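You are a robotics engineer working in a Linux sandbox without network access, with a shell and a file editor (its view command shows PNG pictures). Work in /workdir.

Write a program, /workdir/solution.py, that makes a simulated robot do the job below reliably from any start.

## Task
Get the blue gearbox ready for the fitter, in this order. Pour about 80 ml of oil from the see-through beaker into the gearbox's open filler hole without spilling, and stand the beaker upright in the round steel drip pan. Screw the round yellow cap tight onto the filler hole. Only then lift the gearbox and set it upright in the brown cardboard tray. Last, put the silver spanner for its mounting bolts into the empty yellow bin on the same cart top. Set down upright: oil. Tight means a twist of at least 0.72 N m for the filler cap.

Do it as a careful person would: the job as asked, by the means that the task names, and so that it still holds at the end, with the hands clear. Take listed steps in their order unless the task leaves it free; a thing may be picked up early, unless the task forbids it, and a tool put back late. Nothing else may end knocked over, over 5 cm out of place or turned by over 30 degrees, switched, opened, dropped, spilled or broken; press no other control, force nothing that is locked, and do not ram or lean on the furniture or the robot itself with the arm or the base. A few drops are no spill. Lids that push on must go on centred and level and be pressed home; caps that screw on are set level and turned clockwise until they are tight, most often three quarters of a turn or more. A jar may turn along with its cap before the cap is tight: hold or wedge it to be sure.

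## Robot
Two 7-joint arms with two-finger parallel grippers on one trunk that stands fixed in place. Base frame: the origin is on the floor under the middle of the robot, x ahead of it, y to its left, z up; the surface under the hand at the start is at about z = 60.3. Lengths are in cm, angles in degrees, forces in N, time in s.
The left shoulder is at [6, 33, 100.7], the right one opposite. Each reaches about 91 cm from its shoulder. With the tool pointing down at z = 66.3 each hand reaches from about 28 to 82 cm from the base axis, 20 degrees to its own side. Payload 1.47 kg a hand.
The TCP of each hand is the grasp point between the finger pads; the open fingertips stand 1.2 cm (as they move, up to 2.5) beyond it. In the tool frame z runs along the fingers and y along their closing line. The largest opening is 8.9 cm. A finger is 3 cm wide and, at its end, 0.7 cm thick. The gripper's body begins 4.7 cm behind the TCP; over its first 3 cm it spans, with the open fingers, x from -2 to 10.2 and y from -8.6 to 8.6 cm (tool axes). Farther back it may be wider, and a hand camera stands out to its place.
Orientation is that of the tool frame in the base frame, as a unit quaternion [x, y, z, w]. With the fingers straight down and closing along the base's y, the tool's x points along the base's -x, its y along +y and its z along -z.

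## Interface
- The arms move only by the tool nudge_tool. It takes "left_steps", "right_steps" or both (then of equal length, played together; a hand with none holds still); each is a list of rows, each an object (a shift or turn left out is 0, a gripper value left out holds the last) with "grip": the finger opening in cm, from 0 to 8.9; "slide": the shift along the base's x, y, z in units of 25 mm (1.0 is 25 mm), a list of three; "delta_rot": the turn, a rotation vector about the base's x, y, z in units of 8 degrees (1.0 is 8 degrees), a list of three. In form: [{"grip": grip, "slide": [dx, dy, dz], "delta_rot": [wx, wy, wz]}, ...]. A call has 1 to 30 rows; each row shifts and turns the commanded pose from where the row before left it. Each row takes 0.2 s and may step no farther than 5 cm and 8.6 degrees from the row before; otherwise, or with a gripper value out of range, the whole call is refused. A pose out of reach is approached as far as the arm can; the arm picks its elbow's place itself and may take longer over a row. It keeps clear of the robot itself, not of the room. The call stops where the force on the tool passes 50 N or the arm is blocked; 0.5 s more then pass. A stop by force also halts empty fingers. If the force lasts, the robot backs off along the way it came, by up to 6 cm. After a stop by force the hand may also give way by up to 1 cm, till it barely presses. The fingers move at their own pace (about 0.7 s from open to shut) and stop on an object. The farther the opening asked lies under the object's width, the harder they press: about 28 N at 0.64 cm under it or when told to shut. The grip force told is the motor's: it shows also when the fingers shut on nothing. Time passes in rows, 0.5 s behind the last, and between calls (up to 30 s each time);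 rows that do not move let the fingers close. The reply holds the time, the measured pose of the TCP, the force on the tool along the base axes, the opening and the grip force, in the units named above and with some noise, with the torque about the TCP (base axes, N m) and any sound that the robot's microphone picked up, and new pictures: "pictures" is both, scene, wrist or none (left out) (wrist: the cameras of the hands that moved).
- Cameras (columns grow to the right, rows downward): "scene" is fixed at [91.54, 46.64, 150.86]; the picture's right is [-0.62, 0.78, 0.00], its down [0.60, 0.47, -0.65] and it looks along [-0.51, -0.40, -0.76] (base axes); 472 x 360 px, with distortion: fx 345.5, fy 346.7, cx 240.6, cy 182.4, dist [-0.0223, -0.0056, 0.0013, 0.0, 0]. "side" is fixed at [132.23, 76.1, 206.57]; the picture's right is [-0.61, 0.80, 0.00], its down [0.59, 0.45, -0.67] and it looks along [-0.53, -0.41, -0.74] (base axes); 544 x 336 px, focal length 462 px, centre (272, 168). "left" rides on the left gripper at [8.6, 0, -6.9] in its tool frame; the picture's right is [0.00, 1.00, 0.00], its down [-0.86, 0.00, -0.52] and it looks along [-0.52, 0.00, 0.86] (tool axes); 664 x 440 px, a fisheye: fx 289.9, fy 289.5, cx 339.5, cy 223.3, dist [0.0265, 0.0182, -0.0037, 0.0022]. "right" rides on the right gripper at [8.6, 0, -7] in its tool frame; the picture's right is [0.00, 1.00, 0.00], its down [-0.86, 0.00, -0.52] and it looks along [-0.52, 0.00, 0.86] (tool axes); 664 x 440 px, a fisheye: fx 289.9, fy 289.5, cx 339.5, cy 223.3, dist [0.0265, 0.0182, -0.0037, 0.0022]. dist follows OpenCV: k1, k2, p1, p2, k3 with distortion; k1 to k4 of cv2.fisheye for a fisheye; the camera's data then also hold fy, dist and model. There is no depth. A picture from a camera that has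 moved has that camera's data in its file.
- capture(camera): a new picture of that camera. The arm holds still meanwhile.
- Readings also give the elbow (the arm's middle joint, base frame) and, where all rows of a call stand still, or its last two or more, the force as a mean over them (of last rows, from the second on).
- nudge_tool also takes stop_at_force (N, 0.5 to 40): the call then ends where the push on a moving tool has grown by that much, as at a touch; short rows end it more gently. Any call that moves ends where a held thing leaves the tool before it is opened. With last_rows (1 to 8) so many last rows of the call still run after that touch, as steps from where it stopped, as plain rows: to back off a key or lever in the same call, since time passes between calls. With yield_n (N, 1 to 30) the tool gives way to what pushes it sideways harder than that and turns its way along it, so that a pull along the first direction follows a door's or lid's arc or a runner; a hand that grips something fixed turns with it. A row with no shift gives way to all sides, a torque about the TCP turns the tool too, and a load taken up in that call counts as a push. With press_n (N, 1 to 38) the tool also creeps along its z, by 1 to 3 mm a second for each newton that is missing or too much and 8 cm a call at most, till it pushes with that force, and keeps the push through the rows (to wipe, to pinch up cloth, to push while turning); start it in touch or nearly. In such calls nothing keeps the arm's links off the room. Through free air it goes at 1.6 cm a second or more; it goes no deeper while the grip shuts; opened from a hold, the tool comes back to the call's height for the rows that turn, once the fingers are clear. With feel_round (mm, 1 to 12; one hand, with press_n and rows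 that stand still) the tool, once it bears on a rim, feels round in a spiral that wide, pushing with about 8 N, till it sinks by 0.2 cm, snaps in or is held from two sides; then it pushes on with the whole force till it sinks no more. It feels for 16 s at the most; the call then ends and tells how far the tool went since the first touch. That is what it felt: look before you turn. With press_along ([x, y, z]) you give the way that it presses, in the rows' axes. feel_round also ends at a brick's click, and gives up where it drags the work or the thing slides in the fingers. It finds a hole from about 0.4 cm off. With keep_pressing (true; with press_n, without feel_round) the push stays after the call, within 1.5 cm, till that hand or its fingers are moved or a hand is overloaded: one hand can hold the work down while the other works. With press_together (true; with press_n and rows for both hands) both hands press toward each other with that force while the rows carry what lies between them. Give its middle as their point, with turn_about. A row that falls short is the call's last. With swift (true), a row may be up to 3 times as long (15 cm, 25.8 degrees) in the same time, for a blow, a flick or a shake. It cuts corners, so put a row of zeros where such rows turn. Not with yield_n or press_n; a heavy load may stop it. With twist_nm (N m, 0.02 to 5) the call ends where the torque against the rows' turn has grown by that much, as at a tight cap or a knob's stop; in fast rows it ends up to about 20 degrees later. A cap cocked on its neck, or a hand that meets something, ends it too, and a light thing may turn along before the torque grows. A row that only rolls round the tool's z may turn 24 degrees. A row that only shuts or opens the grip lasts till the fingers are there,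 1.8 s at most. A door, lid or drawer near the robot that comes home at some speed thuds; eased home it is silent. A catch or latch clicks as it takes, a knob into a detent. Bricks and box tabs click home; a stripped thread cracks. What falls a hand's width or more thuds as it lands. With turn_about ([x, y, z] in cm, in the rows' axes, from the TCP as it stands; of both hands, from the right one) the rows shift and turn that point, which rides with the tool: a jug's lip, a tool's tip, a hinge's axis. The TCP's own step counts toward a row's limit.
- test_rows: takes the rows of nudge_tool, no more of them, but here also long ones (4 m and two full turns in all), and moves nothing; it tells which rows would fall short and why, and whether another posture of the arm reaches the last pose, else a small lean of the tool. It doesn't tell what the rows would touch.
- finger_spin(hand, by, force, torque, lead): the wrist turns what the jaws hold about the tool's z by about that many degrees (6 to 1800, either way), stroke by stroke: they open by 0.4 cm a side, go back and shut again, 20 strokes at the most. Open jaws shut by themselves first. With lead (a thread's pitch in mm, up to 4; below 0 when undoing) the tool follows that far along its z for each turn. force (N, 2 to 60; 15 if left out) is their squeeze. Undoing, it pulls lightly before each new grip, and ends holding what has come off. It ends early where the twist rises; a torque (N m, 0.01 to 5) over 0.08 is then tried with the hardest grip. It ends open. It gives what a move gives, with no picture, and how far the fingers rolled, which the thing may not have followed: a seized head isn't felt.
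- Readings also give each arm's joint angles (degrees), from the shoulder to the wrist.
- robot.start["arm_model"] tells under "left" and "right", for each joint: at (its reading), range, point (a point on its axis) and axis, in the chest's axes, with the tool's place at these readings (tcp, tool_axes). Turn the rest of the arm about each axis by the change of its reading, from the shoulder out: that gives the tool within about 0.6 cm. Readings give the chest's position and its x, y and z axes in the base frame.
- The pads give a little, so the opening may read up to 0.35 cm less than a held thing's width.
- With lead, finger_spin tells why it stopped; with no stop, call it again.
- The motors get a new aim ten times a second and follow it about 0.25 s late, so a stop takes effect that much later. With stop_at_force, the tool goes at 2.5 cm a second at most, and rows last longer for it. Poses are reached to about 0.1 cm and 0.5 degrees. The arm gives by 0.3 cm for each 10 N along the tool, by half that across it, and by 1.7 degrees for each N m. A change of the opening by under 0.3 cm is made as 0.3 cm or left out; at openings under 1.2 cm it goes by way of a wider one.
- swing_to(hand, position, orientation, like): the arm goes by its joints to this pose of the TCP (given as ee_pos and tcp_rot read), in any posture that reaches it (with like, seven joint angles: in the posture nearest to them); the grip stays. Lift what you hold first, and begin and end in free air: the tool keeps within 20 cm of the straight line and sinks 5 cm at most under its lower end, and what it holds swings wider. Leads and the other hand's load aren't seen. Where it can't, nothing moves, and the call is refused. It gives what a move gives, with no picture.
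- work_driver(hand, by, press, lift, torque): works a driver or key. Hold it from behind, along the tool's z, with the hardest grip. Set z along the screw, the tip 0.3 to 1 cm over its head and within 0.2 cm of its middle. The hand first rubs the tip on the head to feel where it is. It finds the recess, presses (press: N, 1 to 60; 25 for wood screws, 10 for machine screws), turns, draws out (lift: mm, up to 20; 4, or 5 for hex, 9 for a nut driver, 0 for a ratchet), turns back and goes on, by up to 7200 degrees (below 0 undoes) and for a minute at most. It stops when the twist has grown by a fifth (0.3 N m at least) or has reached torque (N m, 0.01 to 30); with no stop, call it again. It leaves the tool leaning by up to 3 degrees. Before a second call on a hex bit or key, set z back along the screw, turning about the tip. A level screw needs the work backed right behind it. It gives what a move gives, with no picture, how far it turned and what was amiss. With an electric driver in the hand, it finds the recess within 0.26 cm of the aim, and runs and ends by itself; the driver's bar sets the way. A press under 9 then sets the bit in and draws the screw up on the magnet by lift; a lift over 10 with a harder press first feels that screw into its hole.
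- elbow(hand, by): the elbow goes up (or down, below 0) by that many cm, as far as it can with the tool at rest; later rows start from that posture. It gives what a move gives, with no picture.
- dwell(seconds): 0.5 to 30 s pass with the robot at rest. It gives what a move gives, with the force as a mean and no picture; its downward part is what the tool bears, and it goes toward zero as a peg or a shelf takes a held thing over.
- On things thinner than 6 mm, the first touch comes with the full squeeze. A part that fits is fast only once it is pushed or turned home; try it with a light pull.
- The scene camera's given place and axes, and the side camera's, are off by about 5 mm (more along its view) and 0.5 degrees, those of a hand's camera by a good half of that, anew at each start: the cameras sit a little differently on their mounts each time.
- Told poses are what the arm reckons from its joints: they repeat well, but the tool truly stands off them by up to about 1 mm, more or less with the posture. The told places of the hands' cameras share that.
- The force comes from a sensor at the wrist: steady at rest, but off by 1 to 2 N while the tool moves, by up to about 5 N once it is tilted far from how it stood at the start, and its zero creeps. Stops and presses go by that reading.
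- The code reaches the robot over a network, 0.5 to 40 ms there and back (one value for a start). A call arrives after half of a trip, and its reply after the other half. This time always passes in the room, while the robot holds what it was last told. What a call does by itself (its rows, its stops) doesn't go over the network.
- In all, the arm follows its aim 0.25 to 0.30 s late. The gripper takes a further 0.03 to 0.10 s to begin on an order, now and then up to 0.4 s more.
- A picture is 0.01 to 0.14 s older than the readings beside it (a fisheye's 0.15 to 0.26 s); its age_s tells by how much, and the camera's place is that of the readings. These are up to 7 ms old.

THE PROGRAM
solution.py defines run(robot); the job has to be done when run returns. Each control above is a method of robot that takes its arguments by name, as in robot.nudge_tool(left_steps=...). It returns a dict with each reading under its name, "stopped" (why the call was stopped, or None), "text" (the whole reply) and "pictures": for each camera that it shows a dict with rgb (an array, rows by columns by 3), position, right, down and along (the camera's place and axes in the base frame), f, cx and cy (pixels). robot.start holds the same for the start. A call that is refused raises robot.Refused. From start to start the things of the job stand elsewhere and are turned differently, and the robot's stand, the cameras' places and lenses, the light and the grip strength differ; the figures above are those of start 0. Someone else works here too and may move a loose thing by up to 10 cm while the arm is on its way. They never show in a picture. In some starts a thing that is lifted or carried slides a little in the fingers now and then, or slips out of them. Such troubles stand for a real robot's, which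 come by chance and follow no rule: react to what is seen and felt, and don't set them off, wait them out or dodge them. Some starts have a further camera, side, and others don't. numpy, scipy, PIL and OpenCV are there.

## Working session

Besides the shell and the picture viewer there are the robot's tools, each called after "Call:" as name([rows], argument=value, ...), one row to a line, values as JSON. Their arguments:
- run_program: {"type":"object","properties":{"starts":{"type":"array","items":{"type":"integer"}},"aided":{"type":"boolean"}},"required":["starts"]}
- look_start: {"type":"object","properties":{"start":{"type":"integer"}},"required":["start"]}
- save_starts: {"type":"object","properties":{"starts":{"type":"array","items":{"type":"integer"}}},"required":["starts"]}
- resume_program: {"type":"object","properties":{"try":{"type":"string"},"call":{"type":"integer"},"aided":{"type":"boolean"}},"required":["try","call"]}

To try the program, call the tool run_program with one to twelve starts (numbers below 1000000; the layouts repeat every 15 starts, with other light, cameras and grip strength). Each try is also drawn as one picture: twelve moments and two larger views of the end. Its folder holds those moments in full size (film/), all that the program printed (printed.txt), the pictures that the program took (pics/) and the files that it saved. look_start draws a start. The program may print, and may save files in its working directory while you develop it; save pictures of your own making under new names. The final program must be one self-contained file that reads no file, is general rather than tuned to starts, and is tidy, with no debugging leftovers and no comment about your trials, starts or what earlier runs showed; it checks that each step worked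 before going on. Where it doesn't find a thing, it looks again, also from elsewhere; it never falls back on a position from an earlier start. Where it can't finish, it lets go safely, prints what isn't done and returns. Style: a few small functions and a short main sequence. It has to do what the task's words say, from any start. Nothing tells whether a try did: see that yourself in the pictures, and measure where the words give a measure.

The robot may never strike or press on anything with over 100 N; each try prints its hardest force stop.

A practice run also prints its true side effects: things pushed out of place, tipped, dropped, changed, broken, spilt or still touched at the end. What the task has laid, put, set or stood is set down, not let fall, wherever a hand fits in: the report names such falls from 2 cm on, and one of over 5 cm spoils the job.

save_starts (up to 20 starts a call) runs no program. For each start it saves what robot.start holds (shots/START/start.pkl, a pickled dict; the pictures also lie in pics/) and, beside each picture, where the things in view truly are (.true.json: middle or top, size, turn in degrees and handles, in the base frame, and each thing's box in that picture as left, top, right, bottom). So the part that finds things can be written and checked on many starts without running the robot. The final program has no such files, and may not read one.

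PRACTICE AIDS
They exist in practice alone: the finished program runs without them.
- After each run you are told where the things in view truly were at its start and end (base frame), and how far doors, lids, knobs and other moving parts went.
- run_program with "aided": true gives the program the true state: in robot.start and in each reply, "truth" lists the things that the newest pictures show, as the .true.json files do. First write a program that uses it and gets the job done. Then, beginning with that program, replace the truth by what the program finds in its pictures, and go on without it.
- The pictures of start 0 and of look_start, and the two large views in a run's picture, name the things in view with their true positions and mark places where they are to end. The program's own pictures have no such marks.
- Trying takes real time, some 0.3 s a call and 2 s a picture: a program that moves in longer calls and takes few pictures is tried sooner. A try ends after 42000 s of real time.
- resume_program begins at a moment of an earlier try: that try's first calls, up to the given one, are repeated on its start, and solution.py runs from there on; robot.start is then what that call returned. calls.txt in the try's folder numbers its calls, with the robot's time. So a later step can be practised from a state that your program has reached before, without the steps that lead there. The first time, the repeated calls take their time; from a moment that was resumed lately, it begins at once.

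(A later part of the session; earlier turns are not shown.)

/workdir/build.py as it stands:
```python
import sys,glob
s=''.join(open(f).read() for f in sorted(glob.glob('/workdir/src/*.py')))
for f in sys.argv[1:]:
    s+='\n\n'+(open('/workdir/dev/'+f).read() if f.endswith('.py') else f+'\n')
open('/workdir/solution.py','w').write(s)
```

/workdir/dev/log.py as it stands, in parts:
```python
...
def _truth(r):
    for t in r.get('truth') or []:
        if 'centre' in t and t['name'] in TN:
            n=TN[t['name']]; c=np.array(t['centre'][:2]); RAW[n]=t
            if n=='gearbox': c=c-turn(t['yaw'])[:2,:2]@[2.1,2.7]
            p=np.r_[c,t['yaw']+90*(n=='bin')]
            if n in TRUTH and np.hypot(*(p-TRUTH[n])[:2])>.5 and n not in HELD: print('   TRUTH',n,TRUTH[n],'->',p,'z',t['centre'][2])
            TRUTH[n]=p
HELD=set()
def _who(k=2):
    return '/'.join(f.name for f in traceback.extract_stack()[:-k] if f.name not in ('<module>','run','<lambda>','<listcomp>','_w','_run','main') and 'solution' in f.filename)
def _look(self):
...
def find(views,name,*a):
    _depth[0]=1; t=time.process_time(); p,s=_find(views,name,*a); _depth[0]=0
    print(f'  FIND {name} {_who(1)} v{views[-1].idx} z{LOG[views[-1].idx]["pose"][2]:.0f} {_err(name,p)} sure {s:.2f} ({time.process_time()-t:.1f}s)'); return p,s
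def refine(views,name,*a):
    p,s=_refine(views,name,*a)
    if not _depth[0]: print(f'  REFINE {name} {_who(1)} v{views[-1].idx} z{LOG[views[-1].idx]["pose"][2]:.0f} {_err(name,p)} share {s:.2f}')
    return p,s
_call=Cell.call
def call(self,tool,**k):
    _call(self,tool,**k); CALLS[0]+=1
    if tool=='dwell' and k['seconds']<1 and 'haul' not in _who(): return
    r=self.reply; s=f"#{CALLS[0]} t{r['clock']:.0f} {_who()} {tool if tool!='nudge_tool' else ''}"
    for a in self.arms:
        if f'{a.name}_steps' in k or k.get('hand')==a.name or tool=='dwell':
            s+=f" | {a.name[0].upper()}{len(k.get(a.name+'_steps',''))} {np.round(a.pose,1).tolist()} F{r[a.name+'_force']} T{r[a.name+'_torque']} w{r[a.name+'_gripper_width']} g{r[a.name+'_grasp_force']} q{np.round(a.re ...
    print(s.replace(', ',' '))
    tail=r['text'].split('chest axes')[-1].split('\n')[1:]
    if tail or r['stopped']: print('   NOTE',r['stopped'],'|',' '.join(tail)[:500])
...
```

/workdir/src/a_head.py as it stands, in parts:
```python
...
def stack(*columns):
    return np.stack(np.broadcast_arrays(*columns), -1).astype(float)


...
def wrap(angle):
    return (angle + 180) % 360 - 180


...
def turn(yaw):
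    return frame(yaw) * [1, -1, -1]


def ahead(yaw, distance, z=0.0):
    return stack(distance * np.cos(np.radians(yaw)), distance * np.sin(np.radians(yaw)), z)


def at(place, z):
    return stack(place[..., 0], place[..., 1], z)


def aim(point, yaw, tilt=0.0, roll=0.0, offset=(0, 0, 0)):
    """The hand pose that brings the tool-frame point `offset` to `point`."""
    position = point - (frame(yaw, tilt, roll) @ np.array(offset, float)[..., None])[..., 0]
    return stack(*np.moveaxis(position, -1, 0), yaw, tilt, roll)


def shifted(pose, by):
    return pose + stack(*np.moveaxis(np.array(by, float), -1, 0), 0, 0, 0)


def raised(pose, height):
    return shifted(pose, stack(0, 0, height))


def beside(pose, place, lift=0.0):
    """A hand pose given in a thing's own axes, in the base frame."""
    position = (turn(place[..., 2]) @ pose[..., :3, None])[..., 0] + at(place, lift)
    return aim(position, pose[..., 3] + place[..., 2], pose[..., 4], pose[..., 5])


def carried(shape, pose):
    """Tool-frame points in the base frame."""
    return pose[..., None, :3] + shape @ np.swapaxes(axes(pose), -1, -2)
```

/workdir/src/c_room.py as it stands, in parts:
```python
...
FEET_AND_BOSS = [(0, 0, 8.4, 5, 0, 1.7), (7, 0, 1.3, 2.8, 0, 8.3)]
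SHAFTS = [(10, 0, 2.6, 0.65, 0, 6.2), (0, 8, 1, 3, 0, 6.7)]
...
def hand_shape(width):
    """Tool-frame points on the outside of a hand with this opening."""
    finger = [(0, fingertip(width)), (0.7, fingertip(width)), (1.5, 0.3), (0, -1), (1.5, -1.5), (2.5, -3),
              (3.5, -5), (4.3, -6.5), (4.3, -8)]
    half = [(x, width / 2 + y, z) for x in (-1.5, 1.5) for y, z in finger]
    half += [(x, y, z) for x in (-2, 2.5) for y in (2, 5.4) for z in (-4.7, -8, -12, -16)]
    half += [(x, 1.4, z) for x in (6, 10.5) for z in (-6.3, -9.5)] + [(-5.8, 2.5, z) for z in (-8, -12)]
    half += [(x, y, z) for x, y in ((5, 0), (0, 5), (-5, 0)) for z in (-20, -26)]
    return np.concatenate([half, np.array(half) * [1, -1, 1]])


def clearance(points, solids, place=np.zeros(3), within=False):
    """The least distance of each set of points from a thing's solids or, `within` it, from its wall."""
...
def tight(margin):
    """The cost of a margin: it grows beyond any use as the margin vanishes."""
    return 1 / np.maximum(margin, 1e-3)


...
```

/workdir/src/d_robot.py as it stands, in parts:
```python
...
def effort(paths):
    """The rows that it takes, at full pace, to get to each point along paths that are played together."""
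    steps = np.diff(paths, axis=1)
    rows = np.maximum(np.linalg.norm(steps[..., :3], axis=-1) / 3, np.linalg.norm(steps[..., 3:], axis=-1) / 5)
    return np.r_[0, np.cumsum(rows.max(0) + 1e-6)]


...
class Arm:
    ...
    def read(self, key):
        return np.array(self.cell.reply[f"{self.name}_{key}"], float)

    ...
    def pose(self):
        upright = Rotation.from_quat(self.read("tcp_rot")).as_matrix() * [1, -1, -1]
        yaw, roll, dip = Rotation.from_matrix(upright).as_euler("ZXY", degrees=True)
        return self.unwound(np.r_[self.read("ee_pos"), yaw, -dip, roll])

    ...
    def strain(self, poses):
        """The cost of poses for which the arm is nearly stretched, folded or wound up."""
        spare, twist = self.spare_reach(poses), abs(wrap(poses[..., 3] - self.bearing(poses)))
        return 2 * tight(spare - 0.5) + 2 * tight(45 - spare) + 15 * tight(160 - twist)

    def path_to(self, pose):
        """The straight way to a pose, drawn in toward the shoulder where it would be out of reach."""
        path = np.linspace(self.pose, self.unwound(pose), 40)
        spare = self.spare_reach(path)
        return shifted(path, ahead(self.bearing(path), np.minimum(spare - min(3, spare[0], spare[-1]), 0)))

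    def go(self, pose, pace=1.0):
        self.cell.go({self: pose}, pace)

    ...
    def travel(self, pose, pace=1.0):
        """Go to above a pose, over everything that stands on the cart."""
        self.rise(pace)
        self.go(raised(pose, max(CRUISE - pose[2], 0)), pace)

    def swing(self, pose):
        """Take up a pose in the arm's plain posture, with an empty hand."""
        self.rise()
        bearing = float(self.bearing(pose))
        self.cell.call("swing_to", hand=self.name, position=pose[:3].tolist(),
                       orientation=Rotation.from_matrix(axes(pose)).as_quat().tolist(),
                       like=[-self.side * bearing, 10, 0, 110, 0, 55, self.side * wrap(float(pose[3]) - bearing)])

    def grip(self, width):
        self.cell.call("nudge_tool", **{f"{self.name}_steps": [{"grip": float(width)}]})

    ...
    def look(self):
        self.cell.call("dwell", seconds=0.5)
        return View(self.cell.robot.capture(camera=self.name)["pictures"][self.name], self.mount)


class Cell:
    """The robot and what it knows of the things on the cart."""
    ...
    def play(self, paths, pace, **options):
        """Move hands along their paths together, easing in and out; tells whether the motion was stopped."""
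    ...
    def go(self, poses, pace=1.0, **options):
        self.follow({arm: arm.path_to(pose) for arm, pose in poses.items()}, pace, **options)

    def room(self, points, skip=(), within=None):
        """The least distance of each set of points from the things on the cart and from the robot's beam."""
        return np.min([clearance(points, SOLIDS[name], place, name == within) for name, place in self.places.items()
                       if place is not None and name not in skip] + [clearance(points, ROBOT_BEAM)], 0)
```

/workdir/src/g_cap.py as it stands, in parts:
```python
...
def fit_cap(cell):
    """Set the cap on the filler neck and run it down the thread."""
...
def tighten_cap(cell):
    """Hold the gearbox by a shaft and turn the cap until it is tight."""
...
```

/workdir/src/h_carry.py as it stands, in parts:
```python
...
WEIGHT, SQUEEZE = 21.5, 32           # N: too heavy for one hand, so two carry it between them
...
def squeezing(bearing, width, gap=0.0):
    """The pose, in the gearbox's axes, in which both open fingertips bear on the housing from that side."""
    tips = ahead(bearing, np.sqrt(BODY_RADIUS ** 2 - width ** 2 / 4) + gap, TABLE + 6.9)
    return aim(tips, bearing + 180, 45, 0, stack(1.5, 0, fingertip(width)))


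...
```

View /workdir/v/a.png

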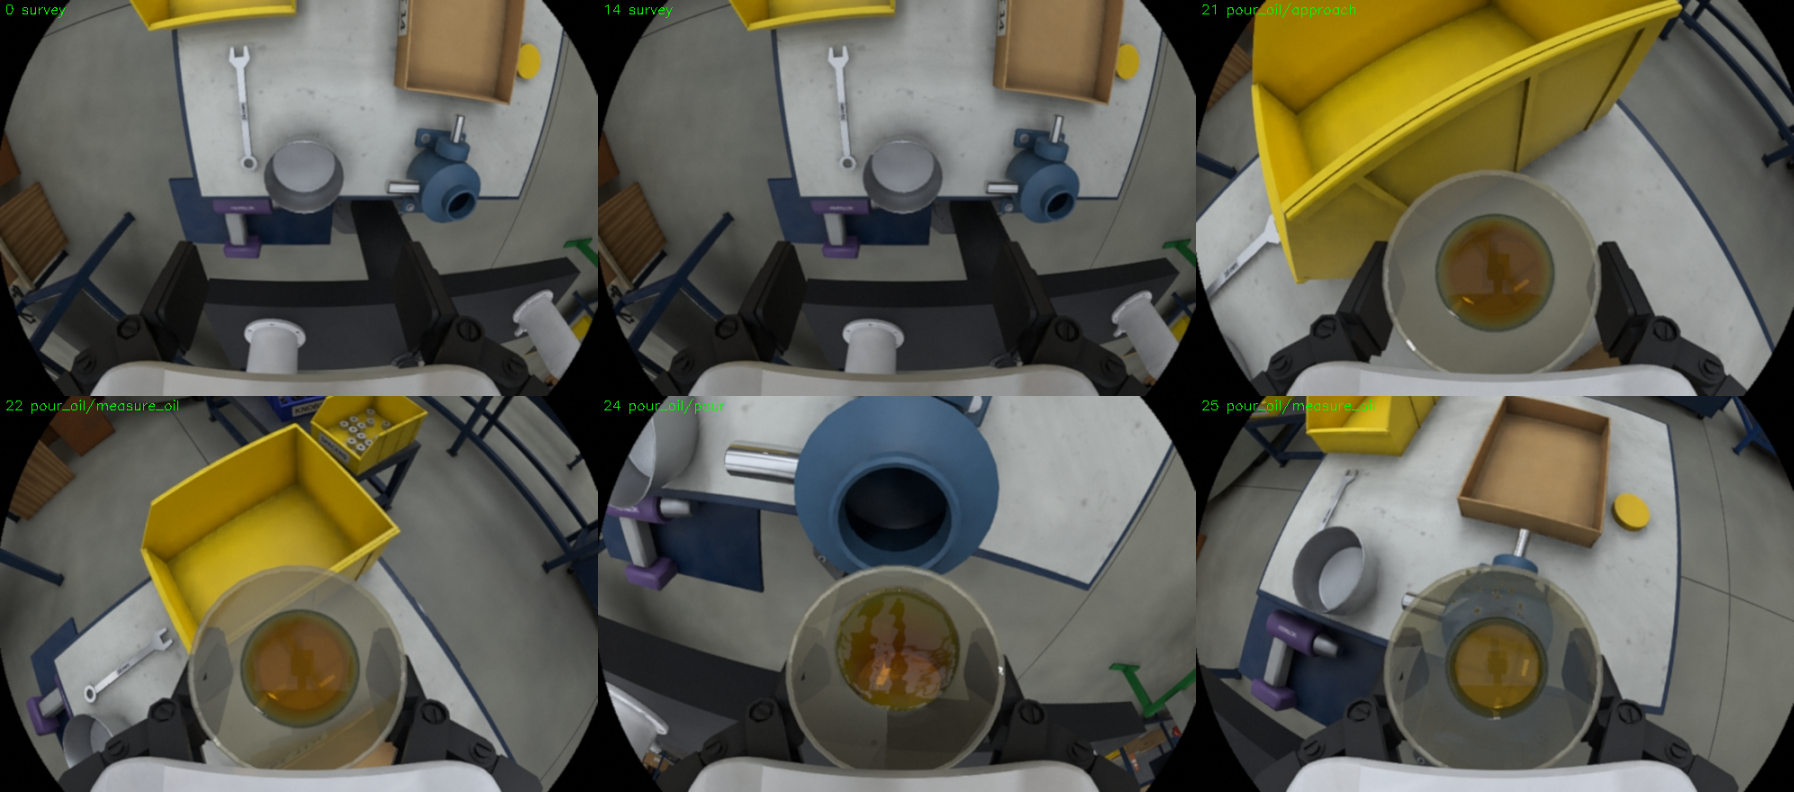

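```bash
cd /workdir; python3 - <<'E'
p='/workdir/dev/log.py'; s=open(p).read()
s=s.replace('''    _call(self,tool,**k); CALLS[0]+=1
''','''    t0=time.time(); _call(self,tool,**k); CALLS[0]+=1
''').replace('''t{r['clock']:.0f} {_who()}''','''t{r['clock']:.0f} r{time.time()-t0:.0f} {_who()}''')
s=s.replace("""'_w','_run','main')""","""'_w','_run','main','go','follow','play')""")
s=s.replace("HELD=set()","HELD={'beaker'}")
open(p,'w').write(s)
p='/workdir/src/c_room.py'; s=open(p).read()
s=s.replace("for x in (-1.5, 1.5) for y, z in finger","for x in (-1.5, 0, 1.5) for y, z in finger")
open(p,'w').write(s)
E
cat > dev/x1.py <<'E'
def trial(robot):
    cell=Cell(robot); _truth(robot.start)
    cell.places={k:v.copy() for k,v in TRUTH.items()}
    for k in ('cap','beaker','pan'):
        if k in cell.places: cell.places[k][2]=0
    yaw=round(TRUTH['gearbox'][2]); L,R=cell.arms
    for a in cell.arms: a.swing(a.parked)
    if yaw in (-18,-112,-127):
        global relocate,in_place
        def relocate(cell,name,views,lift=0):
            find(views,name,TRUTH[name.replace('capped ','')][:2]-12,TRUTH[name.replace('capped ','')][:2]+12,lift)
            last=cell.places[name]; cell.places[name]=TRUTH[name.replace('capped ','')].copy()
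            if name=='cap': cell.places[name][2]=0
            return np.hypot(*(last-cell.places[name])[:2])
        def in_place(cell,name,views,lift=0):
            refine(views,name,cell.places[name],lift); return np.hypot(*(TRUTH[name.replace('capped ','')]-cell.places[name])[:2])<1
        fit_cap(cell); R.look(); R.swing(R.parked); tighten_cap(cell); R.look(); return
    width,offset={-82:(8.8,48),-47:(8.8,36),2:(7.5,36),179:(8.8,60),-170:(8.8,0),56:(8.8,48)}[yaw]
    cell.places['capped gearbox']=cell.places.pop('gearbox'); here=cell.places['capped gearbox']
    left=np.arange(0,360,4.); pairs=stack(left,left+180-offset+360*0,width)
    pairs=np.concatenate([pairs,stack(left,left+180+offset,width)])
    cost=0
    for arm,b in zip(cell.arms,pairs.T):
        g=squeezing(b,width); P=carried(hand_shape(width),g); poses=beside(g,here)
        cost=cost+tight(clearance(P,FEET_AND_BOSS+SHAFTS)-.3)*.3+tight(cell.room(carried(hand_shape(width),poses),skip=['capped gearbox']))+arm.strain(poses)+(wrap(poses[:,3]+(90-offset/2)*arm.side)/40)**2
    pair=pairs[cost.argmin()]; print('pair',pair,cost.min())
    G={a:squeezing(b,width) for a,b in zip(cell.arms,pair)}
    for a,b in zip(cell.arms,pair): a.grip(width); a.travel(beside(squeezing(b,width,.9),here))
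    for h in (10,4,0):
        V=[a.look() for a in cell.arms]; refine(V,'gearbox',here); here=TRUTH['gearbox'].copy()
        cell.go({a:beside(squeezing(b,width,.9),here,h) for a,b in zip(cell.arms,pair)},.25,stop_at_force=5)
    V=[a.look() for a in cell.arms]; refine(V,'gearbox',here)
    here=np.append(here,0)
    cell.go({a:beside(g,here) for a,g in G.items()},.1); cell.call('dwell',seconds=1)
    def haul(start,end,pace):
        path=aim(at(np.linspace(start,end),np.linspace(start[3],end[3])),np.linspace(start[2],end[2]))
        middle=-turn(start[2])@(G[R][:3]*[1,1,0])
        cell.play(dict.fromkeys(cell.arms,path),max(pace,effort(path[None])[-1]/29),press_n=SQUEEZE,press_together=True,turn_about=middle.tolist())
        cell.call('dwell',seconds=.5)
    def show(at_):
        v=L.look(); print('  GB',TRUTH['gearbox'],RAW['gearbox']['centre'][2],'want',at_,'hands',[np.round(a.pose-beside(g,at_,at_[3]),1) for a,g in G.items()])
    cell.call('nudge_tool',left_steps=[{'slide':[0,0,0]}]*10,right_steps=[{'slide':[0,0,0]}]*10,press_n=SQUEEZE,press_together=True); show(here)
    up=np.array([0,0,0,1.]); haul(here,here+2*up,.1); show(here+2*up)
    haul(here+2*up,here+8*up,.3); show(here+8*up); robot.capture(camera='scene')
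    heading=np.mean([wrap(a.pose[3]+90*a.side) for a in cell.arms])
    goal=here+[5,-2,-40 if heading>0 else 40,0]
    haul(here+8*up,goal+8*up,.4); show(goal+8*up); robot.capture(camera='scene')
    haul(goal+8*up,here+8*up,.4); goal=here
    haul(goal+8*up,goal+1.5*up,.3)
    for h in np.arange(1.5,-1.6,-.4):
        haul(goal+h*up,goal+(h-.4)*up,.05)
        if sum(a.read('force')[2] for a in cell.arms)>-2: break
    show(goal)
    for _ in range(3):
        if not cell.play({a:a.path_to(beside(shifted(g,ahead(g[3],-1.6)),goal,goal[3])) for a,g in G.items()},.15): break
    cell.go({a:raised(a.pose,12) for a in cell.arms},.6); show(goal)
E
python3 build.py log.py x1.py
```

```text
(no output)
```

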